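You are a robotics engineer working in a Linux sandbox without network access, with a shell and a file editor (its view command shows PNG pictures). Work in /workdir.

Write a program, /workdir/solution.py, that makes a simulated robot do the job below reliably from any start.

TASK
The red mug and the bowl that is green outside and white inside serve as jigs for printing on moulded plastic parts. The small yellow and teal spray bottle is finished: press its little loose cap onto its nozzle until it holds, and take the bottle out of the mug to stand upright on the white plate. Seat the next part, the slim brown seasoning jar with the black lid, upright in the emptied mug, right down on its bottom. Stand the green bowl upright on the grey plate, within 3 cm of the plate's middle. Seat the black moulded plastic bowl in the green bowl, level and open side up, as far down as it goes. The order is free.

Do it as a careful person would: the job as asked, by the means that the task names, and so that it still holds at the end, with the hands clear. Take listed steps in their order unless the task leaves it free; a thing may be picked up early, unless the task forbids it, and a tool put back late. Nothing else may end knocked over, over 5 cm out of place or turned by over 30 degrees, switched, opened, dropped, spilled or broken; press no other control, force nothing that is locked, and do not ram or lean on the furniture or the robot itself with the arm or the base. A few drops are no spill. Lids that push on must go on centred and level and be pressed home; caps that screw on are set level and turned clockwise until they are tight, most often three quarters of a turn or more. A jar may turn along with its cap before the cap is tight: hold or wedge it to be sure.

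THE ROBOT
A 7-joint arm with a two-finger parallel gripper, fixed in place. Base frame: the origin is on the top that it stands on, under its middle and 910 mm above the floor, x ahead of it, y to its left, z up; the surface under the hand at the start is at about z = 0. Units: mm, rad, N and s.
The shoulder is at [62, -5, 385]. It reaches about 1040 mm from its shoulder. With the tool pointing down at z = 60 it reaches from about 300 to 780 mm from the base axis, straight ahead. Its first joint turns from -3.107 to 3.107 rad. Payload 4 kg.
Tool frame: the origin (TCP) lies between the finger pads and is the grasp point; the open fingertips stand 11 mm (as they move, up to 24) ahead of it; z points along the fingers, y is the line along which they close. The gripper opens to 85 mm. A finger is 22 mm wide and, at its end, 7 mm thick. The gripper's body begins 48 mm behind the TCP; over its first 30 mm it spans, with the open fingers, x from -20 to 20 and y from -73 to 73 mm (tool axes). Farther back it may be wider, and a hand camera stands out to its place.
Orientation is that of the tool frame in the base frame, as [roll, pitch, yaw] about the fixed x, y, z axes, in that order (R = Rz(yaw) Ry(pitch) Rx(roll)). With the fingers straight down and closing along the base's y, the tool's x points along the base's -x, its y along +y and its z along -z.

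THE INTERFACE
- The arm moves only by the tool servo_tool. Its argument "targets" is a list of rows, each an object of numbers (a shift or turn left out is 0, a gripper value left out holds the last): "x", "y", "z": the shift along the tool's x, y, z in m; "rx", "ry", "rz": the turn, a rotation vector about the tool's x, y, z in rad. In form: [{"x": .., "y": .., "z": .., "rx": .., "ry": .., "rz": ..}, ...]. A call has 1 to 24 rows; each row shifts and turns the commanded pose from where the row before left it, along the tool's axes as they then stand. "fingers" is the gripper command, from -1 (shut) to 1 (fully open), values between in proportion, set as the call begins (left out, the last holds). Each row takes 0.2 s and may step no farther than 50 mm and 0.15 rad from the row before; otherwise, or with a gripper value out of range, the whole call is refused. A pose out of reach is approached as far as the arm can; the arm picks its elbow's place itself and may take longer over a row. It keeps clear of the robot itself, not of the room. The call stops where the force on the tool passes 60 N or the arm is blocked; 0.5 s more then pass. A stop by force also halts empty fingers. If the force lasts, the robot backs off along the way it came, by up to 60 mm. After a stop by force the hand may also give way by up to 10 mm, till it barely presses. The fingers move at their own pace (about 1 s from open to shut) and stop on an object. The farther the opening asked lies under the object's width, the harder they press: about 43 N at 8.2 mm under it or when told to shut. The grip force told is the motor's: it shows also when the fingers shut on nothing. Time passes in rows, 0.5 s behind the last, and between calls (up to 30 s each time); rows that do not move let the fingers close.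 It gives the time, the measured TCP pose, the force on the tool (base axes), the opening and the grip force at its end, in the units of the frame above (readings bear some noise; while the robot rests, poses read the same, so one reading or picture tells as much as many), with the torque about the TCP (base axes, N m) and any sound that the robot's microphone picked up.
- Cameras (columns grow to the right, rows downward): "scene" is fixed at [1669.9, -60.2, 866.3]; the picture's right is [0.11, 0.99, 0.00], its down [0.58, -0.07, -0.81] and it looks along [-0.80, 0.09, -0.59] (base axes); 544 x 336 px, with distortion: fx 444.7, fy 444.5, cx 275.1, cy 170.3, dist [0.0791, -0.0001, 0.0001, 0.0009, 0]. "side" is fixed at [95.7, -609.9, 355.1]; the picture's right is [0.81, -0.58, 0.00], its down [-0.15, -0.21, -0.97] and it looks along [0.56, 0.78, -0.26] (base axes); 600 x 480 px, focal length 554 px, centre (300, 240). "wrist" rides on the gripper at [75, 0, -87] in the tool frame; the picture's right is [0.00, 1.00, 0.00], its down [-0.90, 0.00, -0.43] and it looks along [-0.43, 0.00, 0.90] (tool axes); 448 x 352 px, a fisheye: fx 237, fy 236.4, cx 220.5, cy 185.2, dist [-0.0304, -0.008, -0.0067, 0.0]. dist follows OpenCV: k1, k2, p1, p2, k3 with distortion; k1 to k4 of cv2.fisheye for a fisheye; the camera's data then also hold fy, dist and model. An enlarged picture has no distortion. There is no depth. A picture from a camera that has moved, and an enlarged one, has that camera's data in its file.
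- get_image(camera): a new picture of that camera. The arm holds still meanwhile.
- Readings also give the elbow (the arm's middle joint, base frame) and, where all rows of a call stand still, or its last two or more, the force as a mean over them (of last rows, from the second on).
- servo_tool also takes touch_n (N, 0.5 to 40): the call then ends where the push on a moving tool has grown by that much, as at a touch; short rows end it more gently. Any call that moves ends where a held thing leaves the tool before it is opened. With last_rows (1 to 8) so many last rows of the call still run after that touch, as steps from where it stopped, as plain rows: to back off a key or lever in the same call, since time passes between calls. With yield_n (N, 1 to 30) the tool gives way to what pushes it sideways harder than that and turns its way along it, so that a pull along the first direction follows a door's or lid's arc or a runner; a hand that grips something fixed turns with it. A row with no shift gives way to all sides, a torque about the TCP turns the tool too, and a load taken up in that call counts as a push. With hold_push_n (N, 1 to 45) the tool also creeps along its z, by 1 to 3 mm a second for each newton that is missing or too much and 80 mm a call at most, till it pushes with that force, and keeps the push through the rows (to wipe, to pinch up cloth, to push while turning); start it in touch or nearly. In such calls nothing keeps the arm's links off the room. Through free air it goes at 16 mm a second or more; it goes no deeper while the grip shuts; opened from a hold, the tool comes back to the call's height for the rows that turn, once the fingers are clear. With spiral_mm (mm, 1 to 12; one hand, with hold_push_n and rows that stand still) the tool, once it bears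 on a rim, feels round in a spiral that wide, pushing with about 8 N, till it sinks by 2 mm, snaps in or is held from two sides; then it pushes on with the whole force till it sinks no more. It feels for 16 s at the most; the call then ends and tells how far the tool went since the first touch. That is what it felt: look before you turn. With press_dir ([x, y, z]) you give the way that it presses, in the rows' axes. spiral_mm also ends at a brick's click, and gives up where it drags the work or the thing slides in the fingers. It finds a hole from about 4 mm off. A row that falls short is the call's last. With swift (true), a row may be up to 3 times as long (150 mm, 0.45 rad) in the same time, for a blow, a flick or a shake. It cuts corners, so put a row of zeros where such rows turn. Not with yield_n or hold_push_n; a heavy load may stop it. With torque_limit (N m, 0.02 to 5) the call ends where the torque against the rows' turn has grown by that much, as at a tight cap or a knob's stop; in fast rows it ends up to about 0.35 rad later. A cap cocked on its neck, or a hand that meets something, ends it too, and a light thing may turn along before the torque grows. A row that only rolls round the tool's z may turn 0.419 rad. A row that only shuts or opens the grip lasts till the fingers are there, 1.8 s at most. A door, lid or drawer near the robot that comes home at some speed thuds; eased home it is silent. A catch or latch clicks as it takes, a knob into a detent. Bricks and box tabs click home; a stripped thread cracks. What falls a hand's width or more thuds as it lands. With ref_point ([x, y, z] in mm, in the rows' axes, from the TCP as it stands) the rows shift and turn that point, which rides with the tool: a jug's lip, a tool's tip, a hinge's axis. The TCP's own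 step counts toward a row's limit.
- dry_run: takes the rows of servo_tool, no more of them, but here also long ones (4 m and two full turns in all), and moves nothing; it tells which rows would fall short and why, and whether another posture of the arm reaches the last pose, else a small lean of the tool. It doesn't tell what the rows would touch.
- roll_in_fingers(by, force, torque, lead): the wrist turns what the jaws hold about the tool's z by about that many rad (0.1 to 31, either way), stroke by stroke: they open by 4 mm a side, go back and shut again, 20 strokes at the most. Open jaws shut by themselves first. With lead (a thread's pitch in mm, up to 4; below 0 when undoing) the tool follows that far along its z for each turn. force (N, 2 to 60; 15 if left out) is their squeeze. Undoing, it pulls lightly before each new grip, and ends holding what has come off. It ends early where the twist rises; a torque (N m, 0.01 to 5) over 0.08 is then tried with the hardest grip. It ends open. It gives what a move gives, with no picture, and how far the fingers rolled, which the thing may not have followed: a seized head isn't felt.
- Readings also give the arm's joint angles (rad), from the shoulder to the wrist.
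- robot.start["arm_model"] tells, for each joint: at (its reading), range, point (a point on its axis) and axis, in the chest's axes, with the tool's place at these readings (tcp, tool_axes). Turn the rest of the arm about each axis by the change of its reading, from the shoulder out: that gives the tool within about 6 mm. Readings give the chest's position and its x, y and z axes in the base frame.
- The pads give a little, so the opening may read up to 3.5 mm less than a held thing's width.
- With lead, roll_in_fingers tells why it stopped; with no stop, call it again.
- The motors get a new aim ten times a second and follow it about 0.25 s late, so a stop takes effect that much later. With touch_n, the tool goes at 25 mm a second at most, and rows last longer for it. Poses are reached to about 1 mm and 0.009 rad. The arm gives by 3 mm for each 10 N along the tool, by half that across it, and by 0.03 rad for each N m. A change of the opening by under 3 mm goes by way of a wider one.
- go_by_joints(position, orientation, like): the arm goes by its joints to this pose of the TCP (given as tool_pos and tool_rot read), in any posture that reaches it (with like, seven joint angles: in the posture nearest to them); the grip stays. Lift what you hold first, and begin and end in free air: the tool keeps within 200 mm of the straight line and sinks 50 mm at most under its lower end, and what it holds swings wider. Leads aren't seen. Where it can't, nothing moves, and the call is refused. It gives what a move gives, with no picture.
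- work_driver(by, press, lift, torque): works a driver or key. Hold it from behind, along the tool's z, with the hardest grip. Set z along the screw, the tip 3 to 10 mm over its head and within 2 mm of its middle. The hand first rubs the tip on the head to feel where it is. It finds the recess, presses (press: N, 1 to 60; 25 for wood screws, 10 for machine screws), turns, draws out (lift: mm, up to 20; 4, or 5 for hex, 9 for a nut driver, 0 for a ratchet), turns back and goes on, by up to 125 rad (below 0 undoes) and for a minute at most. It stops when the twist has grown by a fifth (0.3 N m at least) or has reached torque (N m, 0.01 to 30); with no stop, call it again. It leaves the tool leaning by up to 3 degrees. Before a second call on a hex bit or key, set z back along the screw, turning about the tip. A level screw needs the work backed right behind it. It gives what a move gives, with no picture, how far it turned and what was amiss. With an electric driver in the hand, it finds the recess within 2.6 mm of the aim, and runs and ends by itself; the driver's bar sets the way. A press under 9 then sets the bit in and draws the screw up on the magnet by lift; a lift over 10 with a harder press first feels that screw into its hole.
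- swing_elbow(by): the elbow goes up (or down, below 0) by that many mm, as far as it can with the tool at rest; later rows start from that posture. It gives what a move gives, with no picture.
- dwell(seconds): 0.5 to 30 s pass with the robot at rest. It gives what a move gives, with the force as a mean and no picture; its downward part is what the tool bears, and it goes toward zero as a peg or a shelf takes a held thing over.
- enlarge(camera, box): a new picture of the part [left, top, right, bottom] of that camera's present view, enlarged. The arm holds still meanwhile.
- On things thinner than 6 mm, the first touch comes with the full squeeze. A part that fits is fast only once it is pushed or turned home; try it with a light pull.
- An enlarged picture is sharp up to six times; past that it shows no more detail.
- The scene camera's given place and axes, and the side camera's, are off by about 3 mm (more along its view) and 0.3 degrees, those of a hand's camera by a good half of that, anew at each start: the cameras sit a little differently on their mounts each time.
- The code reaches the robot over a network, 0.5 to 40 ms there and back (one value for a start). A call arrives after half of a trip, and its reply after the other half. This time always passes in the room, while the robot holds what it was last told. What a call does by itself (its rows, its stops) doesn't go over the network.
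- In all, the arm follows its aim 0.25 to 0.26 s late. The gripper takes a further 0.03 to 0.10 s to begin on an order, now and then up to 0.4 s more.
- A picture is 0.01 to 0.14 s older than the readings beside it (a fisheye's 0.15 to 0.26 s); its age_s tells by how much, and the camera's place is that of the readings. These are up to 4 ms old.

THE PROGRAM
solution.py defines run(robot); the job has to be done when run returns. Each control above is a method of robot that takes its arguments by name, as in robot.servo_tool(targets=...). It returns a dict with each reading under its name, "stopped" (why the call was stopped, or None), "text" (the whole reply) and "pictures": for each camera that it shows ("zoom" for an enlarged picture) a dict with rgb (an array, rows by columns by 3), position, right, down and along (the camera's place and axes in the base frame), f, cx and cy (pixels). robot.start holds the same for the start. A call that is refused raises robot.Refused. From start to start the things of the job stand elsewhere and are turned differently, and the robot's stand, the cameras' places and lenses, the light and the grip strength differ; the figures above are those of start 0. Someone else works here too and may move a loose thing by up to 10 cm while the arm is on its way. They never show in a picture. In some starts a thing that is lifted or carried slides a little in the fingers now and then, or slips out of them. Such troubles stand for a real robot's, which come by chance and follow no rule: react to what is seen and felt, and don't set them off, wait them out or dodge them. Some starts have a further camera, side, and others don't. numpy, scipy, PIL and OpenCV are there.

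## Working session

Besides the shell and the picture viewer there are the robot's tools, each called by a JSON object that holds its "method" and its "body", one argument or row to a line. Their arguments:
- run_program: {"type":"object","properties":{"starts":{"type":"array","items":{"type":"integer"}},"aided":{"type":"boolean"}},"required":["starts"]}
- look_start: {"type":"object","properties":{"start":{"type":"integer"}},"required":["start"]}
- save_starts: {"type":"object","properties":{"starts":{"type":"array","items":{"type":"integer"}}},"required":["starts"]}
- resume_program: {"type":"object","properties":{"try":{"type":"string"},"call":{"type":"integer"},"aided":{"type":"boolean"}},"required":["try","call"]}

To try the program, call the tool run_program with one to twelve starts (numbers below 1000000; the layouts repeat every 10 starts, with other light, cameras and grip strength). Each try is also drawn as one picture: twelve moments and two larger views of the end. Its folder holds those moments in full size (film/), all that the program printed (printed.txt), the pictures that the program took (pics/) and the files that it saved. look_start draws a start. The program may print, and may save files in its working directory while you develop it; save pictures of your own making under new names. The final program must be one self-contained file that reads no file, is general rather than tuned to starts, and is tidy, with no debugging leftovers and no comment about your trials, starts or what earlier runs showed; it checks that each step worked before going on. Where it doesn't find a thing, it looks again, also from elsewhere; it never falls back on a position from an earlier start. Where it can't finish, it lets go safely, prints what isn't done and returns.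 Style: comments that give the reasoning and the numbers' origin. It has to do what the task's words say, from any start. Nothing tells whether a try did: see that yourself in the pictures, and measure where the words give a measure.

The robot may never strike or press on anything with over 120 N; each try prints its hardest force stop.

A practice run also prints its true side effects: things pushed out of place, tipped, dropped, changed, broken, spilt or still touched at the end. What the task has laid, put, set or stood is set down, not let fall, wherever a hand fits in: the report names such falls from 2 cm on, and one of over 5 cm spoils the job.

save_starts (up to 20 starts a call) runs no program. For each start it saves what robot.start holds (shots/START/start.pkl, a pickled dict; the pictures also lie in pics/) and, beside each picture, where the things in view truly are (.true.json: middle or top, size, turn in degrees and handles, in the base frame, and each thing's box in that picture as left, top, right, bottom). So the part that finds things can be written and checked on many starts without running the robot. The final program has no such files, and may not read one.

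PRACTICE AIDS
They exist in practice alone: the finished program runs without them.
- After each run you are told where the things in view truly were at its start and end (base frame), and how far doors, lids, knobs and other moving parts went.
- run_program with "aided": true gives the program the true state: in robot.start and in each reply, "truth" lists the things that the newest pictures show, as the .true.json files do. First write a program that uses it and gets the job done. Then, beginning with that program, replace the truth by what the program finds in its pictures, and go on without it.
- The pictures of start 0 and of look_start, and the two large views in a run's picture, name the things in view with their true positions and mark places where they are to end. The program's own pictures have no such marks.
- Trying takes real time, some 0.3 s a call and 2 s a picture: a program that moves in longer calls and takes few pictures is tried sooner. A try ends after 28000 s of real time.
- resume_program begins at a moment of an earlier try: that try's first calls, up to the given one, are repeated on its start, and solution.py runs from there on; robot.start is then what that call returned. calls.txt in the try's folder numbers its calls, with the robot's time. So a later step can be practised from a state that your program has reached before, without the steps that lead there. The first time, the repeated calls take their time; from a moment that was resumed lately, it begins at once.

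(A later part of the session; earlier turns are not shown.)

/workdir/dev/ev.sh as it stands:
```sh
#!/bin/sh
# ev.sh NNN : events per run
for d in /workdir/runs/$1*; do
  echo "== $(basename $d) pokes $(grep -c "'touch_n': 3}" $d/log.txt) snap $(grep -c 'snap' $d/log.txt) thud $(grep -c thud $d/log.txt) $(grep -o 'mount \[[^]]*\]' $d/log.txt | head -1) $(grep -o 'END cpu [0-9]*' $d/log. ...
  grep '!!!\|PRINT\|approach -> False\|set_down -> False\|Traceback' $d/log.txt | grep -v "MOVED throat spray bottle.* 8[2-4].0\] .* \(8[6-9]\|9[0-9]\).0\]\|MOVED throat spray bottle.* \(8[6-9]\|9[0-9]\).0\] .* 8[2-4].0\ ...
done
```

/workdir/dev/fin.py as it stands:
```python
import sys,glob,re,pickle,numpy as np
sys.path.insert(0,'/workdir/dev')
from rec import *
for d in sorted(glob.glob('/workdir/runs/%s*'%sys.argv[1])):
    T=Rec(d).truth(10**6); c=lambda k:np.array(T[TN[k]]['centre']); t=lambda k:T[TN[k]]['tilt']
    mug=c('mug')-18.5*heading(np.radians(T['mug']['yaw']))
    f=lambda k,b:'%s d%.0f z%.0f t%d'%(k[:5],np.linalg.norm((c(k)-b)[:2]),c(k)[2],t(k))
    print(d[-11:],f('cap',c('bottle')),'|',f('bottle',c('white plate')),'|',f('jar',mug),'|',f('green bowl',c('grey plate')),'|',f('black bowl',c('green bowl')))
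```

```bash
cd /workdir/dev; python3 fin.py 035; ./ev.sh 035 | cut -c1-140 | head -70; cp job.py job_v7.py
```

```text
35_start160 cap d0 z166 t0 | bottl d1 z82 t0 | jar d2 z70 t0 | green d1 z40 t0 | black d0 z64 t1
35_start161 cap d0 z166 t0 | bottl d1 z82 t0 | jar d2 z70 t0 | green d9 z40 t0 | black d0 z64 t3
35_start162 cap d0 z166 t0 | bottl d1 z82 t0 | jar d3 z70 t0 | green d3 z40 t0 | black d1 z64 t1
35_start163 cap d0 z166 t0 | bottl d1 z82 t0 | jar d2 z70 t0 | green d2 z40 t0 | black d1 z64 t2
35_start164 cap d0 z166 t0 | bottl d1 z82 t0 | jar d2 z70 t0 | green d1 z40 t0 | black d0 z64 t1
35_start165 cap d0 z166 t0 | bottl d1 z82 t0 | jar d4 z70 t0 | green d1 z40 t0 | black d0 z64 t1
35_start166 cap d0 z166 t0 | bottl d4 z82 t0 | jar d5 z70 t0 | green d3 z40 t0 | black d0 z64 t0
35_start167 cap d0 z166 t0 | bottl d1 z82 t0 | jar d4 z70 t0 | green d3 z40 t0 | black d0 z64 t0
35_start168 cap d0 z166 t0 | bottl d1 z82 t0 | jar d1 z70 t0 | green d1 z40 t0 | black d0 z64 t1
35_start169 cap d0 z166 t0 | bottl d1 z82 t0 | jar d2 z70 t0 | green d2 z40 t0 | black d0 z64 t1
== 035_start160 pokes 1 snap 1 thud 0 mount [-0.7  0.8  1. ] END cpu 52
 35 !!! MOVED throat spray bottle [677, -69, 95] [680, -70, 97] 0
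 62 !!! SLID throat spray bottle [-1.8 -1. 76.3] -> [-1.4 0.4 80.7] tilt 0 at [465, -73, 191]
164 !!! MOVED black plastic bowl [712, 257, 30] [710, 261, 30] 1
== 035_start161 pokes 4 snap 1 thud 0 mount [-1.1  1.5  1.5] END cpu 50
161 !!! SLID cereal bowl [ 0.3 61.3 57.5] -> [-0.1 52.9 70.8] tilt 6 at [837, 13, 58]
167 !!! SLID cereal bowl [ 0.4 53.7 68.7] -> [-0.1 57.8 65.1] tilt 6 at [842, 15, 43]
168 !!! MOVED cereal bowl [842, 15, 43] [844, 17, 40] 0
== 035_start162 pokes 4 snap 1 thud 0 mount [ 0.5 -0.4 -0.7] END cpu 59
== 035_start163 pokes 1 snap 1 thud 0 mount [-2.   1.9  2.7] END cpu 64
 57 PRINT Trouble: the thing left the fingers
 87 !!! SLID throat spray bottle [ 2. 0.3 82.5] -> [ 3.3 0.3 90.7] tilt 0 at [479, -20, 110]
160 !!! MOVED cereal bowl [850, 150, 34] [827, 91, 34] 0
161 !!! MOVED cereal bowl [827, 91, 34] [825, 88, 34] 0
163 approach -> False
180 PRINT Trouble: the thing left the fingers
== 035_start164 pokes 2 snap 1 thud 0 mount [ 0.1 -1.  -0.1] END cpu 51
== 035_start165 pokes 5 snap 1 thud 0 mount [ 1.1  1.5 -1.5] END cpu 58
 71 !!! SLID throat spray bottle [-1.3 0.3 76.1] -> [-1.1 0.1 80.7] tilt 1 at [411, 11, 115]
175 !!! MOVED black plastic bowl [712, 307, 30] [710, 311, 30] 0
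== 035_start166 pokes 1 snap 1 thud 0 mount [ 0.8 -0.1 -1.1] END cpu 50
 35 !!! MOVED throat spray bottle [728, -19, 94] [730, -22, 98] 1
162 !!! MOVED black plastic bowl [716, 263, 30] [717, 259, 30] 0
176 !!! MOVED cereal bowl [891, 10, 40] [889, 13, 40] 0
== 035_start167 pokes 6 snap 1 thud 0 mount [-1.9 -0.7  2.6] END cpu 49
 45 !!! MOVED throat spray bottle [677, -19, 96] [680, -21, 96] 1
207 !!! MOVED cereal bowl [841, 10, 40] [839, 13, 40] 0
== 035_start168 pokes 1 snap 1 thud 0 mount [-2.7 -0.4  3.7] END cpu 50
== 035_start169 pokes 6 snap 1 thud 0 mount [-2.   0.   2.8] END cpu 49
```

```bash
cd /workdir; cat dev/build.sh; wc -l dev/vision.py dev/job.py; sed -n 1,330p dev/vision.py
```

```text
#!/bin/sh
cd /workdir/dev
if [ "$1" = debug ]; then cat vision.py job.py debug.py > ../solution.py; else cat vision.py job.py > ../solution.py; fi
cat vision.py job.py > prog.py
python3 -m py_compile ../solution.py
  424 dev/vision.py
  852 dev/job.py
 1276 total
"""Caps the spray bottle, stands it on the white plate, and sets up the two printing jigs.

All things of the job are bodies of revolution. They are found and measured by laying their
outlines onto the edges in the hand camera's pictures: from high up at first, from close by before
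each grip, and in the fingers before each setting down, because a thing may have been moved or may
have slid. Heights are felt, not assumed. After any trouble, and at the end, the hand is emptied,
the whole table is looked over again, and whatever is not in its place is done anew.

Lengths are in mm, angles in rad and forces in N, in the base frame unless a comment says otherwise.
"""

from collections import Counter

import cv2
import numpy as np
from scipy.spatial.transform import Rotation

UP = np.array([0., 0., 1.])


def unit(v):
    return v / np.linalg.norm(v)


def heading(angle):
    return np.array([np.cos(angle), np.sin(angle), 0.])


def turn(vector):
    return Rotation.from_rotvec(vector).as_matrix()


def angle_between(a, b):
    return np.arccos(np.clip(a @ b, -1., 1.))


# ---------------------------------------------------------------------------
# The things of the job
# ---------------------------------------------------------------------------

class Shape:
    """A thing of the job as a body of revolution; all figures in mm.

    profile: (radius, height) corners of the outer wall from the foot up.
    lines:   (radius, height) of circles that show as edges inside the outline.
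    paint:   (colour, radius, height, share): at least that share of the circle has that colour.
    mark:    (radius, height) of the circle by which the thing is first spotted from above.
    least:   the score that a find must reach: higher for plain round things, which have look-alikes
             in a kitchen, lower for those that are partly clear or as dark as the table.
    handle:  (radius, height) of the room that a handle may take up, whichever way it points.
    """

    def __init__(self, profile, lines, paint, mark, least, handle=(0, 0)):
        self.profile = np.array(profile, float)
        self.lines, self.paint, self.mark, self.least = lines, paint, mark, least
        self.radius, self.height = self.profile.max(axis=0)
        # Cross sections 6 mm apart stand in for the solid, for lines of sight and for clearances.
        self.heights = np.union1d(self.profile[:, 1], np.arange(0, self.height, 6.))
        self.radii = np.interp(self.heights, self.profile[:, 1], self.profile[:, 0])
        self.girths = np.maximum(self.radii, handle[0] * (self.heights < handle[1]))


# The profiles are measured from enlarged pictures of the parts.
BOTTLE_WALL = [(23, 0), (23, 108.5), (21.4, 115), (15.4, 124.9), (15.5, 125), (15.3, 140.3), (14, 142.4)]
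BOTTLE_PAINT = [("yellow", 22, 113, .45), ("yellow", 19, 120, .5), ("pale", 13, 143, .7)]
SHAPES = {
    "cap": Shape([(12, 0), (12.1, 31), (11, 32)], [],
                 [("pale", 4, 32, .9), ("pale", 8.5, 32, .7), ("pale", 12, 16, .55)], (12, 31), .72),
    "bottle": Shape(BOTTLE_WALL + [(8, 143), (8.1, 152)], [(15.5, 125)], BOTTLE_PAINT, (15.5, 135), .42),
    "capped bottle": Shape(BOTTLE_WALL + [(12, 143.5), (12.1, 174), (11, 175)], [(15.5, 125)],
                           BOTTLE_PAINT[:2] + [("pale", 7, 175, .8)], (15.5, 135), .42),
    "jar": Shape([(26.5, 0), (28.5, 6), (28.3, 129.5), (24, 133)], [(28.4, 67.5), (28.4, 102.5)],
                 [("dark", 10, 134, .6), ("dark", 22, 133, .7), ("dark", 28.5, 116, .7)], (28.5, 129), .42),
    "mug": Shape([(37, 0), (38.6, 4.5), (39.1, 93.6), (38.2, 95.3)], [(36.7, 95.2)],
                 [("red", 39, 80, .55), ("red", 39, 45, .6)], (38, 95), .45, handle=(77, 85)),
    "green bowl": Shape([(33, 0), (35, 8), (52.5, 21), (65, 35), (70.7, 47.5), (74.8, 65.3), (74.4, 67)],
                        [(73.7, 67)], [("pale", 20, 67, .9), ("pale", 65, 67, .9), ("green", 70.7, 47, .35)],
                        (74, 67), .62),
    "black bowl": Shape([(55, 0), (56.5, 3.5), (70, 51), (82.7, 53.4), (81, 58.3)], [],
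                        [("black", 45, 58, .7), ("black", 65, 58, .7)], (82, 56), .62),
    "white plate": Shape([(60, 0), (110.1, 23.7), (109.8, 24.6)], [],
                         [("white", 80, 25, .8), ("white", 100, 25, .8)], (110, 24), .62),
    "grey plate": Shape([(60, 0), (100, 18.1), (99, 20.3)], [],
                        [("grey", 70, 20, .8), ("grey", 90, 20, .8)], (100, 19), .62),
}


class Body:
    """A shape at a place: the middle of its foot and the direction of its axis."""

    def __init__(self, kind, foot, axis=UP):
        self.kind, self.shape = kind, SHAPES[kind]
        self.foot, self.axis = np.array(foot, float), unit(np.array(axis, float))
        self.score = 0.

    @property
    def tilt(self):
        return angle_between(self.axis, UP)

    @property
    def middle(self):
        return self.at(self.shape.height / 2)

    @property
    def top(self):
        return self.at(self.shape.height)

    def at(self, height):
        return self.foot + height * self.axis

    def moved(self, shift=(0., 0., 0.), rotation=np.eye(3), about=(0., 0., 0.)):
        about = np.asarray(about)
        return Body(self.kind, about + rotation @ (self.foot - about) + shift, rotation @ self.axis)

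    def facing(self, eye):
        """Radial axes toward and across the eye, and the eye's radius and height."""
        height = (eye - self.foot) @ self.axis
        out = eye - self.at(height) + np.array([1e-4, 2e-4, 3e-4])
        toward = unit(out - (out @ self.axis) * self.axis)
        return toward, np.cross(self.axis, toward), np.linalg.norm(out), height

    def circle(self, radius, height, eye, count):
        """Points of a circle, its tangents there and the cosines of their bearings from the eye."""
        toward, across = self.facing(eye)[:2]
        angle = (np.arange(count)[:, None] + .5) * 2 * np.pi / count
        cos, sin = np.cos(angle), np.sin(angle)
        return self.at(height) + radius * (cos * toward + sin * across), cos * across - sin * toward, cos[:, 0]

    def outline(self, eye):
        """Points and tangents of the edges that the eye would see, were nothing in the way."""
        toward, across, distance, level = self.facing(eye)
        wall = self.shape.profile
        sides = np.diff(np.vstack([(0, 0), wall, (0, wall[-1, 1])]), axis=0)
        spacing = max(1.5, self.shape.radius / 15)
        points, tangents = [], []
        for i, (radius, height) in enumerate(wall):
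            # A corner is on the outline where just one of its two faces is turned to the eye.
            ring, along, cos = self.circle(radius, height, eye, int(2 * np.pi * radius / spacing))
            front = [dz * (distance * cos - radius) - dr * (level - height) > 0 for dr, dz in sides[i:i + 2]]
            points.append(ring[front[0] != front[1]])
            tangents.append(along[front[0] != front[1]])
        for (r0, z0), (r1, z1) in zip(wall[:-1], wall[1:]):
            # A cone's outline is the pair of its straight lines that the line of sight grazes.
            cos = (r0 + (r1 - r0) * (level - z0) / (z1 - z0)) / distance
            count = int(np.hypot(r1 - r0, z1 - z0) * distance / np.hypot(distance, level - z0) / spacing)
            if abs(cos) < 1 and count:
                for sign in (-1, 1):
                    out = cos * toward + sign * np.sqrt(1 - cos * cos) * across
                    low, high = self.at(z0) + r0 * out, self.at(z1) + r1 * out
                    points.append(low + (np.arange(count)[:, None] + .5) / count * (high - low))
                    tangents.append(np.tile(unit(high - low), (count, 1)))
        for radius, height in self.shape.lines:
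            ring, along, _ = self.circle(radius, height, eye, int(2 * np.pi * radius / spacing))
            points.append(ring)
            tangents.append(along)
        return np.vstack(points), np.vstack(tangents)

    def hides(self, points, eye, margin):
        """Which points this body, grown by the margin, hides from the eye."""
        toward, across, distance, level = self.facing(eye)
        x, y, z = ((points - self.foot) @ np.column_stack([toward, across, self.axis])).T[:, :, None]
        part = (self.shape.heights - z) / (level - z + 1e-6)
        inside = np.hypot(x + part * (distance - x), y * (1 - part)) < self.shape.radii + margin
        return (inside & (part > 1e-3) & (part < 1)).any(axis=1)

    def distances(self, points):
        """How far each point is from this body, a handle included."""
        along = (points - self.foot) @ self.axis
        out = np.linalg.norm(points - self.foot - along[:, None] * self.axis, axis=1)
        return np.hypot(np.maximum(out[:, None] - self.shape.girths, 0),
                        along[:, None] - self.shape.heights).min(axis=1)


# ---------------------------------------------------------------------------
# Pictures
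# ---------------------------------------------------------------------------

def fingertip(opening):
    """How far the fingertips stand ahead of the TCP: 11 mm when open, 24 mm when shut."""
    return 24. - 13. * (opening / 85.) ** 2.4


class View:
    """A picture with its camera, and the hand as it stood (place, axes, opening) if it is in it."""

    def __init__(self, picture, hand=None, whole=None, mount_error=0.):
        self.camera, self.hand, self.enlarged = picture, hand, whole is not None
        self.eye = np.asarray(picture["position"], float) + mount_error
        self.axes = np.column_stack([picture["right"], picture["down"], picture["along"]])
        rgb = picture["rgb"].astype(np.float32) / 255
        # The light's cast is taken from the pale, unclipped pixels of the whole picture: the
        # worktop and the plates. An enlarged picture may hold none of them.
        if whole is None:
            pixels = rgb.reshape(-1, 3)
            top = pixels.max(axis=1)
            pale = pixels[(top > .35) & (top < .95) & (pixels.min(axis=1) > .75 * top)]
            cast = np.median(pale / pale.mean(axis=1, keepdims=True), axis=0) if len(pale) > 200 else np.ones(3)
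            self.cast = cast.astype(np.float32)
        else:
            self.cast = whole.cast
        self.lab = cv2.cvtColor(np.clip(rgb / self.cast, 0, 1), cv2.COLOR_RGB2Lab)
        self.tensors, self.colours = {}, {}

    def project(self, points):
        x, y, z = np.moveaxis((points - self.eye) @ self.axes, -1, 0)
        k = self.camera.get("dist")
        if self.camera.get("model") == "fisheye":
            radius = np.hypot(x, y) + 1e-9
            angle = np.arctan2(radius, z)
            scale = angle * np.polyval([k[3], k[2], k[1], k[0], 1], angle ** 2) / radius
        else:
            scale = 1 / np.maximum(z, 1.)
            if k is not None:
                scale = scale * np.polyval([k[4], k[1], k[0], 1], (x * x + y * y) * scale ** 2)
        f = self.camera["f"]
        return np.stack([self.camera["cx"] + f * x * scale,
                         self.camera["cy"] + self.camera.get("fy", f) * y * scale], axis=-1)

    def pixels_per_mm(self, point):
        return self.camera["f"] / np.linalg.norm(point - self.eye)

    def sees(self, points, others=()):
        """Which points lie in the picture, and behind neither the hand nor other things."""
        rays = points - self.eye
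        pixels = self.project(points)
        seen = ((pixels > 3) & (pixels < np.array(self.lab.shape[1::-1]) - 4)).all(axis=1)
        # The fisheye goes black 60 degrees off its axis.
        seen &= rays @ self.axes[:, 2] > .52 * np.linalg.norm(rays, axis=1)
        if self.hand is not None:
            place, axes, opening = self.hand
            eye, rays = (self.eye - place) @ axes, rays @ axes + 1e-6
            tip, half = fingertip(opening), opening / 2
            boxes = [((-20, -45, -110), (20, 45, -53))]
            for side in (-1, 1):
                boxes += [((-13, side * (half - 1), tip - 40), (13, side * (half + 14), tip + 2)),
                          ((-20, side * .7 * half, -95), (20, side * 78, tip - 38))]
            for corners in boxes:
                crossings = (np.array(corners)[:, None] - eye) / rays
                enter, leave = crossings.min(axis=0).max(axis=1), crossings.max(axis=0).min(axis=1)
                seen &= ~((enter < leave) & (enter < 1) & (leave > 0))
        for other in others:
            seen &= ~other.hides(points, self.eye, 2.)
        return seen

    @staticmethod
    def sample(image, pixels):
        grid = pixels.astype(np.float32)
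        if grid.ndim == 2:
            return cv2.remap(image, grid[None], None, cv2.INTER_LINEAR)[0]
        return cv2.remap(image, grid, None, cv2.INTER_LINEAR)

    def tensor(self, blur):
        """The products (xx, xy, yy) of the colour gradient, scaled to read as a step in Lab."""
        if blur not in self.tensors:
            self.tensors[blur] = gradient_products(self.lab, blur)
        return self.tensors[blur]

    def colour(self, name):
        """A picture that is 1 where the colour is met. The limits lie well between the things'
        own Lab values and those of the brown table and the other things round them."""
        if name not in self.colours:
            light, a, b = cv2.split(cv2.GaussianBlur(self.lab, (0, 0), .6))
            chroma = np.hypot(a, b)
            self.colours[name] = {
                "white": lambda: (light > 52) & (chroma < 16),
                "pale": lambda: (light > 14) & (chroma < 16) & (a < 2.5 + .04 * light),
                "grey": lambda: (light > 14) & (light < 85) & (a < 4) & (b < 3) & (chroma < 12),
                "dark": lambda: (light < 45) & (chroma < 11),
                "black": lambda: (light < 20) & (chroma < 8),
                "red": lambda: (a > 20) & (a > .8 * b) & (b > 8),
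                "yellow": lambda: (b > 17) & (abs(a) < .4 * b) & (light > 30),
                "green": lambda: (a < -7) & (b > -2),
            }[name]().astype(np.float32)
        return self.colours[name]


def gradient_products(lab, blur):
    # Colour counts 1.5-fold: the jar's lid and the table are about equally dark.
    smooth = cv2.GaussianBlur(lab, (0, 0), blur) * np.float32([1, 1.5, 1.5]) * (2.5 * blur)
    dx = cv2.Sobel(smooth, cv2.CV_32F, 1, 0, scale=1 / 8)
    dy = cv2.Sobel(smooth, cv2.CV_32F, 0, 1, scale=1 / 8)
    return np.dstack([(dx * dx).sum(axis=2), (dx * dy).sum(axis=2), (dy * dy).sum(axis=2)])


# ---------------------------------------------------------------------------
# Finding and measuring things
# ---------------------------------------------------------------------------

FAINT = 3.5  # a Lab step of this size counts as half an edge; grain stays under it
FLAT = [(10., 0., 0.), (0., 10., 0.)]  # the ways in which a standing thing may be off


def visible_outline(view, body, others):
    """The outline's visible points, their pixels and normals there, and the visible share."""
    points, tangents = body.outline(view.eye)
    own = ~body.hides(points, view.eye, -.7)
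    seen = own & view.sees(points, others)
    points, tangents = points[seen], tangents[seen]
    pixels = view.project(points)
    along = view.project(points + .2 * tangents) - pixels
    normals = along[:, ::-1] * (1, -1) / (np.linalg.norm(along, axis=1, keepdims=True) + 1e-9)
    return points, pixels, normals, seen.sum() / max(own.sum(), 1)


def edge_profiles(view, pixels, normals, offsets, blur):
    """Along each normal: the step across the outline, and how cleanly it runs with it (to 1)."""
    products = view.sample(view.tensor(blur), pixels[:, None] + offsets[None, :, None] * normals[:, None])
    xx, xy, yy = np.moveaxis(products, -1, 0)
    nx, ny = normals[:, :1], normals[:, 1:]
    across = np.maximum(xx * nx * nx + 2 * xy * nx * ny + yy * ny * ny, 0)
    return np.sqrt(across), (across - 3 * (xx + yy - across)) / (xx + yy + FAINT ** 2)


def paint_score(view, body, others):
    """1 where all visible painted circles have their colour; each miss takes its share off."""
    score = 1.
    for colour, radius, height, share in body.shape.paint:
        ring = body.circle(radius, height, view.eye, 40)[0]
        ring = ring[view.sees(ring, others) & ~body.hides(ring, view.eye, -.7)]
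        if len(ring) >= 6:
            score *= .3 + .7 * min(1., view.sample(view.colour(colour), view.project(ring)).mean() / share)
    return score


def judge(view, body, others, blur=1.):
    """How well the picture bears the body out (0 to 1), and how much of it is in sight."""
    _, pixels, normals, share = visible_outline(view, body, others)
    if len(pixels) < 8:
        return 0., 0.
    play = max(.8, .5 * view.pixels_per_mm(body.at(body.shape.mark[1])))
```

```bash
cd /workdir; sed -n 330,424p dev/vision.py; sed -n 1,300p dev/job.py
```

```text
    play = max(.8, .5 * view.pixels_per_mm(body.at(body.shape.mark[1])))
    clean = edge_profiles(view, pixels, normals, np.linspace(-play, play, 5), blur)[1]
    return np.clip(clean.max(axis=1), 0, 1).mean() * paint_score(view, body, others), share


def fit(views, body, others, shifts, turns=(), about=None, reach=4.):
    """Moves the body till its outline lies on the pictures' edges.

    shifts and turns (rotation vectors about the point) are the ways in which it may move, each
    as long as the likely error. Edges are sought within reach (mm), then ever nearer.
    """
    about = body.foot if about is None else about
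    shifts, turns = np.reshape(shifts, (-1, 3)), np.reshape(turns, (-1, 3))
    first, amounts = body, np.zeros(len(shifts) + len(turns))
    for window in np.geomspace(reach, min(reach, 1.), 6):
        rows, misses, weights = [], [], []
        for view in views:
            points, pixels, normals, _ = visible_outline(view, body, others)
            if len(points) < 8:
                continue
            scale = view.pixels_per_mm(points.mean(axis=0))
            span = max(2., window * scale)
            offsets = np.arange(-span - 1, span + 1.1, .5)
            step, clean = edge_profiles(view, pixels, normals, offsets, 2. if span > 12 else 1.)
            peak = (step >= np.roll(step, 1, axis=1)) & (step > np.roll(step, -1, axis=1))
            merit = peak * np.clip(clean, 0, 1) * step ** .6 * np.exp(-(offsets / span) ** 2)
            i, j = np.arange(len(points)), merit[:, 1:-1].argmax(axis=1) + 1
            before, top, after = step[i, j - 1], step[i, j], step[i, j + 1]
            vertex = np.clip(.5 * (before - after) / (before - 2 * top + after - 1e-9), -.5, .5)
            motions = [np.broadcast_to(s, points.shape) for s in shifts] + [np.cross(t, points - about) for t in turns]
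            rows.append(np.column_stack([((view.project(points + .01 * m) - pixels) * normals).sum(axis=1) / .01
                                         for m in motions]) / span)
            misses.append((offsets[j] + .5 * vertex) / span)
            weights.append(np.clip(clean[i, j], 0, 1) * (merit[i, j] > 0))
        if not rows:
            break
        rows, misses, weights = np.vstack(rows), np.concatenate(misses), np.concatenate(weights)
        change = np.zeros_like(amounts)
        for cut in (1., .5, .3, .3):
            # Points that caught a foreign edge lose their say (Cauchy weights).
            say = 10 * weights / (1 + ((misses - rows @ change) / cut) ** 2) ** 2
            change = np.linalg.solve(rows.T @ (say[:, None] * rows) + np.eye(len(change)),
                                     rows.T @ (say * misses) - amounts)
        amounts = amounts + change
        body = first.moved(amounts[:len(shifts)] @ shifts, turn(amounts[len(shifts):] @ turns), about)
    body.score = verdict(views, body, others)
    return body


def verdict(views, body, others):
    """The score over several pictures, each by how much of the body it shows."""
    scores, shares = np.array([judge(view, body, others) for view in views]).T
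    weights = shares ** 2
    return float(scores @ weights / max(weights.sum(), .12))


def spot(view, kind, level, middle, reach, count):
    """Likely places of an upright thing with its foot at that level.

    The picture is laid flat on the plane of the thing's mark, where that is a circle of known
    size. Places score by the edges that run along this circle, and by the thing's colours.
    """
    shape = SHAPES[kind]
    radius, height = shape.mark
    cell = 1.5 if radius < 30 else 2.5
    ticks = np.arange(-reach - shape.radius, reach + shape.radius, cell)
    x, y = np.meshgrid(middle[0] + ticks, middle[1] + ticks)

    def plane(z):
        return np.dstack([x, y, np.full_like(x, level + z)])

    def band(r):
        u, v = np.meshgrid(*[np.arange(-int(r / cell) - 3, int(r / cell) + 4)] * 2)
        weight = np.exp(-(np.hypot(u, v) - r / cell) ** 2)
        return (weight / weight.sum()).astype(np.float32), np.arctan2(v, u).astype(np.float32)

    coarse = plane(height)[::3, ::3]
    seen = view.sees(coarse.reshape(-1, 3)).reshape(coarse.shape[:2]).astype(np.float32)
    seen = cv2.resize(seen, x.shape)
    flat = view.sample(view.lab, view.project(plane(height)))
    xx, xy, yy = cv2.split(gradient_products(flat, 1.))
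    norm = seen / (xx + yy + FAINT ** 2)
    weight, bearing = band(radius)
    score = (cv2.filter2D((xx - yy) * norm, -1, weight * np.cos(2 * bearing))
             + cv2.filter2D(2 * xy * norm, -1, weight * np.sin(2 * bearing)))
    score /= np.maximum(cv2.filter2D(seen, -1, weight), .6)
    for colour, r, z, share in shape.paint[:2]:
        weight = band(r)[0]
        painted = view.sample(view.colour(colour), view.project(plane(z)))
        met = (cv2.filter2D(painted * seen, -1, weight) + .05) / (cv2.filter2D(seen, -1, weight) + .05)
        score *= .3 + .7 * np.minimum(met / share, 1)
    score[np.hypot(x - middle[0], y - middle[1]) > reach] = 0
    peaks = np.argwhere((score == cv2.dilate(score, np.ones((7, 7)))) & (score > .06))
    peaks = peaks[np.argsort(-score[tuple(peaks.T)])[:count]]
    return [Body(kind, (x[i, j], y[i, j], level)) for i, j in peaks]


# ---------------------------------------------------------------------------
# The arm
# ---------------------------------------------------------------------------

class Trouble(Exception):
    """A step did not go as planned; the text says how."""


def bearing_of(vector):
    return np.arctan2(vector[1], vector[0])


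def pointing_down(bearing, lean=0.):
    """Tool axes with the hand camera toward the bearing and the fingers down, or leaning that way."""
    x = heading(bearing)
    return np.column_stack([x, np.cross(x, UP), -UP]) @ turn((0, lean, 0))


def blend(first, last, part):
    """Tool axes part of the way from first to last. The camera swings round by the far side,
    because the last joint has its stop where the camera faces the robot."""
    bearings = [bearing_of(axes[:, 0]) for axes in (first, last)]
    leans = [Rotation.from_matrix(pointing_down(bearing).T @ axes).as_rotvec()
             for bearing, axes in zip(bearings, (first, last))]
    return pointing_down(np.interp(part, (0, 1), bearings)) @ turn(leans[0] + part * (leans[1] - leans[0]))


class Arm:
    """The robot's controls in terms of poses in the base frame."""

    def __init__(self, robot):
        self.robot, self.loaded = robot, False
        self.mount_error = np.zeros(3)  # of the hand camera, in tool axes
        self.note(robot.start)

    def note(self, reply):
        self.reply = reply
        self.place = np.array(reply["tool_pos"], float)
        self.axes = Rotation.from_euler("xyz", reply["tool_rot"]).as_matrix()
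        self.opening = reply["gripper_width"]
        # The thinnest thing, the black bowl's wall, reads 3 mm.
        if self.loaded and (self.opening < 1.5 or "left the tool" in (reply["stopped"] or "")):
            self.loaded = False
            raise Trouble("the thing left the fingers")

    def unfold(self):
        """Takes the posture with the elbow up and the wrist's rolls at zero, high over the table:
        from there the hand can turn far either way."""
        orientation = Rotation.from_matrix(pointing_down(0.)).as_euler("xyz")
        self.note(self.robot.go_by_joints(position=[560, 0, 330], orientation=orientation.tolist(),
                                          like=[0, .6, 0, 1.3, 0, 1.24, 0]))

    def way(self, place, axes, count=30):
        """The poses along the straight way to the given one, in that many steps."""
        return [(self.place + part * (place - self.place), blend(self.axes, axes, part))
                for part in np.linspace(0, 1, count + 1)]

    def steps(self, place, axes, count):
        """That way as shifts (m) and turns, each in the tool's axes as they then stand."""
        way = self.way(place, axes, count)
        return np.array([[*(end - start) @ old / 1000, *Rotation.from_matrix(old.T @ new).as_rotvec()]
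                         for (start, old), (end, new) in zip(way, way[1:])])

    def stroke(self, place, axes, pace=35., touch=None):
        """Goes straight to the pose at pace mm a row, or at 0.11 rad of the 0.15 that a row may
        turn. Tells whether a touch (N) ended the way."""
        twist = 30 * np.linalg.norm(self.steps(place, axes, 30)[:, 3:], axis=1).max()
        count = int(max(np.linalg.norm(place - self.place) / pace, twist / .11)) + 1
        rows = [dict(zip(("x", "y", "z", "rx", "ry", "rz"), step)) for step in self.steps(place, axes, count).tolist()]
        for i in range(0, count, 24):
            self.note(self.robot.servo_tool(targets=rows[i:i + 24], **({"touch_n": touch} if touch else {})))
            if self.reply["stopped"] and not touch:
                raise Trouble("the arm stopped: " + self.reply["stopped"])
            if self.reply["stopped"]:
                return True
        if np.linalg.norm(self.place - place) > 25:
            raise Trouble("the arm fell short")
        return False

    def move(self, place, axes=None, within=None):
        """Goes to the pose through free air. Friction in the joints leaves the tool a little off,
        so for close work the rest is made up until it is within that many mm."""
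        axes = self.axes if axes is None else axes
        self.stroke(place, axes)
        for _ in range(4 if within else 0):
            askew = Rotation.from_matrix(self.axes.T @ axes).magnitude()
            if np.linalg.norm(self.place - place) < within and askew < .01:
                break
            self.stroke(place, axes)

    def lower(self, depth, touch, pace=2.):
        """Goes down till it touches. The stop comes 0.25 s late and the arm gives 3 mm for 10 N,
        so the overshoot is about 4 N for each mm of pace."""
        return self.stroke(self.place - depth * UP, self.axes, pace, touch)

    def fingers(self, opening):
        self.loaded = False
        self.note(self.robot.servo_tool(targets=[{}], fingers=float(np.clip(opening / 42.5 - 1, -1, 1))))
        self.loaded = opening == 0 and self.opening > 1.5

    def borne(self):
        """The weight that the tool bears, as a mean over a second."""
        self.note(self.robot.dwell(seconds=1.))
        return -self.reply["mean force"][2]

    def look(self, *bodies):
        """A picture from the hand, and a second, enlarged one of the given bodies if that adds detail."""
        # The picture is up to 0.26 s older than the pose that comes with it, so the arm rests first.
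        self.note(self.robot.dwell(seconds=.5))
        hand, error = (self.place, self.axes, self.opening), self.axes @ self.mount_error
        whole = View(self.robot.get_image(camera="wrist")["pictures"]["wrist"], hand, None, error)
        if not bodies:
            return [whole]
        pixels = whole.project(np.vstack([body.outline(whole.eye)[0] for body in bodies]))
        middle = (pixels.min(axis=0) + pixels.max(axis=0)) / 2
        # Enlarging is sharp up to six times, which is a box of 76 px; past half the picture it gains little.
        half = max(38, np.ptp(pixels, axis=0).max() / 2 + 12)
        if half > 110 or (middle < half).any() or (middle + half > whole.lab.shape[1::-1]).any():
            return [whole]
        box = [int(round(edge)) for edge in (*(middle - half), *(middle + half))]
        return [whole, View(self.robot.enlarge(camera="wrist", box=box)["pictures"]["zoom"], hand, whole, error)]


# ---------------------------------------------------------------------------
# Choosing grips and ways
# ---------------------------------------------------------------------------

class Grip:
    """How a thing is held; mm and rad.

    The point at (radius, height) of the thing lies on the tool's axis, ahead of the TCP by
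    ahead. lean is that of the wall between the pads. The fingers come at opening, and shut
    they should read within widths. play is how far the thing's weight may turn it in the
    pads, about the tool's x and y.
    """

    def __init__(self, radius, height, ahead, lean, opening, widths, play):
        self.radius, self.height, self.ahead, self.lean = radius, height, ahead, lean
        self.opening, self.widths, self.play = opening, widths, play

    def fits(self, width):
        return self.widths[0] <= width <= self.widths[1]

    def pose(self, body, out, side, pitch):
        """The tool's pose with the pads closing along the radial direction out, pitched about that."""
        out = unit(out - (out @ body.axis) * body.axis)
        z = -np.cos(self.lean) * body.axis - np.sin(self.lean) * out
        y = side * (np.cos(self.lean) * out - np.sin(self.lean) * body.axis)
        axes = np.column_stack([np.cross(y, z), y, z]) @ turn((0, pitch, 0))
        return body.at(self.height) + self.radius * out - self.ahead * axes[:, 2], axes


GRIPS = {
    # The fingertips end 10 mm above the cap's open end, clear of the bottle's collar.
    "cap": Grip(0, 21, 12, 0., 50, (21, 27), (0., 0.)),
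    # Only the collar stands out of the mug far enough; the fingertips stay 5 mm above the shoulder.
    "bottle": Grip(0, 134, 19, 0., 58, (27, 34), (.01, .04)),
    # By the lid, so that the fingertips end above the mug's rim. The flip lid's tab adds 4 mm to the
    # width; a pad on it could lift the lid, so such a grip does not pass.
    "jar": Grip(0, 112, 5, 0., 85, (53, 58.3), (.01, .04)),
    # The bowls are wider than the gripper and are pinched at the rim.
    "green bowl": Grip(73, 54.5, 12, .26, 36, (6, 15), (.06, .06)),
    # 15 mm deep: seated, this rim stands only 19 mm above the green one.
    "black bowl": Grip(71.5, 52, 16.5, .32, 30, (2, 8), (.06, .06)),
}
GRIPS["capped bottle"] = GRIPS["bottle"]

# How far above its holder's foot a thing's foot lies when it is seated there.
SEATS = {
    "cap": {"bottle": 143.},
    "bottle": {"mug": 7., "white plate": 6.},
    "capped bottle": {"mug": 7., "white plate": 6.},
    "jar": {"mug": 7.},
    "green bowl": {"grey plate": 6.},
    "black bowl": {"green bowl": 28.5},
}

SHOULDER = np.array([60., 0., 385.])
ARM_LENGTH = 735.  # from the shoulder to the wrist, outstretched
EYE = np.array([75., 0., -87.])  # the hand camera's place in the tool frame
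CRUISE = 215.  # the empty hand crosses at this height, its fingertips above the capped bottle (183 mm)
STAND_OFF = 60.  # this far back from any grip the fingertips are clear of the thing
COMPASS = np.array([heading(angle) for angle in np.radians(np.arange(0, 360, 10))])


def wrist(place, axes):
    """By the arm's model the wrist lies 309.5 mm behind the TCP."""
    return place - 309.5 * axes[:, 2]


def spare_reach(place, axes):
    return ARM_LENGTH - np.linalg.norm(wrist(place, axes) - SHOULDER)


def reachable(spot, height, axes):
    """The TCP's place over the spot at that height, or as high as the arm gets there."""
    x, y, z = wrist(np.append(spot[:2], 0.), axes) - SHOULDER
    return np.append(spot[:2], min(height, np.sqrt(max((ARM_LENGTH - 2) ** 2 - x * x - y * y, 0)) - z))


def hand_balls(place, axes, opening):
    """Middles and radii of balls that cover the fingers, their linkage, the camera and the wrist."""
    half = opening / 2
    balls = [(0, 0, -75, 26), (0, 0, -110, 40), (83, 0, -104, 22), (-41, 0, -107, 24), (0, 0, -160, 48),
             (0, 0, -220, 48)]
    for side in (-1, 1):
        balls += [(0, side * (half + 4), 12, 11), (0, side * (half + 7), -10, 13), (0, side * (half + 18), -38, 16),
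                  (0, side * (half / 2 + 38), -60, 18), (0, side * 58, -82, 18)]
    balls = np.array(balls, float)
    return place + balls[:, :3] @ axes.T, balls[:, 3]


def awkwardness(place, axes, opening, obstacles, room, swing):
    """The cost of working at a pose: 0 is ideal, over 100 is not to be tried.

    room tells how far out the wrist may go toward each point of the compass.
    swing is the camera's best bearing, counted from straight away from the robot.
    """
    middles, radii = hand_balls(place, axes, opening)
    gaps = np.array([(body.distances(middles) - radii).min() for body in obstacles] + [99.])
    hover = place - STAND_OFF * axes[:, 2]
    reach = min(spare_reach(place, axes), spare_reach(place + 115 * UP, axes),
                spare_reach(np.append(hover[:2], CRUISE), axes))
    bearing = bearing_of(axes[:, 0]) - bearing_of(place - SHOULDER)
    beyond = (COMPASS @ wrist(hover, axes) - room).max()
    barred = (gaps.min() < 3 or (middles[:, 2] - radii).min() < 2 or beyond > 0
              or reach < 3 or abs(bearing) > 2.45)
    twist = 5 * abs(bearing - swing) + 15 * max(abs(bearing) - np.pi / 2, 0)
    return np.maximum(25 - gaps, 0).sum() + max(20 - reach, 0) + twist + 100 * barred


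# ---------------------------------------------------------------------------
# The job
# ---------------------------------------------------------------------------

# Where the hand looks from, as (TCP, bearing, lean): far and near first, then from the sides.
OUTLOOKS = [[((700, 100, 300), .15, .35), ((520, 80, 330), .15, .2)],
            [((660, -110, 300), -.2, .3), ((620, 210, 300), .3, .3), ((420, -20, 330), 0., .1)]]
WORKSPACE = (620., 80.), 460.  # middle and radius of the part of the table that is searched
STILL_THERE = .35  # where a thing was last seen, a third of its outline is proof enough
SURE = .7  # under this score, a better match nearby is looked for
STRAYED = 125.  # someone may move a thing by up to 10 cm
LEVEL = np.radians(3.5)  # twice the doubt of a tilt that is measured from a rim's ellipse

# How far from its holder's middle a thing may seem to stand. The plates have flat middles (of the
# 30 mm allowed on the grey one, 10 are kept for doubt); the green bowl centres what lies level in
# it; and a jar that is nearer to the mug's middle than its rim is can only be inside.
LEEWAY = {"white plate": 35., "grey plate": 20., "green bowl": 10., "mug": 30.}


def apart(a, b):
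    """The level distance between two bodies' middles."""
    return np.linalg.norm((a.middle - b.middle)[:2])


def clash(a, b):
    """Whether two things cannot both be at these places, because one would stand inside the other."""
    if apart(a, b) > min(a.shape.radius, b.shape.radius) or a.foot[2] > b.top[2] or b.foot[2] > a.top[2]:
        return False
    if {a.kind, b.kind} == {"black bowl", "green bowl"}:
        # The one fills the other: even when it lies askew, their middles are less than 20 mm apart.
        return apart(a, b) > 20
    return a.kind not in SEATS.get(b.kind, ()) and b.kind not in SEATS.get(a.kind, ())


def along_sight(body, eye, rise):
    """The shift that raises the body by that much and leaves it at its place in the picture."""
    sight = body.middle - eye
    return sight * rise / sight[2]


class Job:
    def __init__(self, robot):
        self.arm, self.troubles = Arm(robot), (Trouble, robot.Refused)
        self.things = {}  # what stands about, by kind
        self.homes = {}  # each thing as it was first found
        self.tries = Counter()  # by step
        self.held = None  # the body in the fingers, in tool axes
        self.origin = None  # the tool's pose where that was gripped
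        self.swing = 0.  # the camera's best bearing for the present grip
        self.seated = set()  # what has been set down with care; what merely fell into place is seated anew
        self.bottle = "bottle"
        self.room = COMPASS @ SHOULDER + 200.  # the robot's own surroundings, to begin with

    # -- Knowing where things are --

    def hold(self, body):
        self.held = body.moved(-self.arm.place).moved(rotation=self.arm.axes.T)

    def carried(self):
        return self.held.moved(self.arm.place, self.arm.axes)

    def others(self, kind):
        standing = [body for body in self.things.values() if body.kind != kind]
        return standing + ([self.carried()] if self.held else [])

    def holder_of(self, body):
        """The thing that this body stands in or on, if any."""
```

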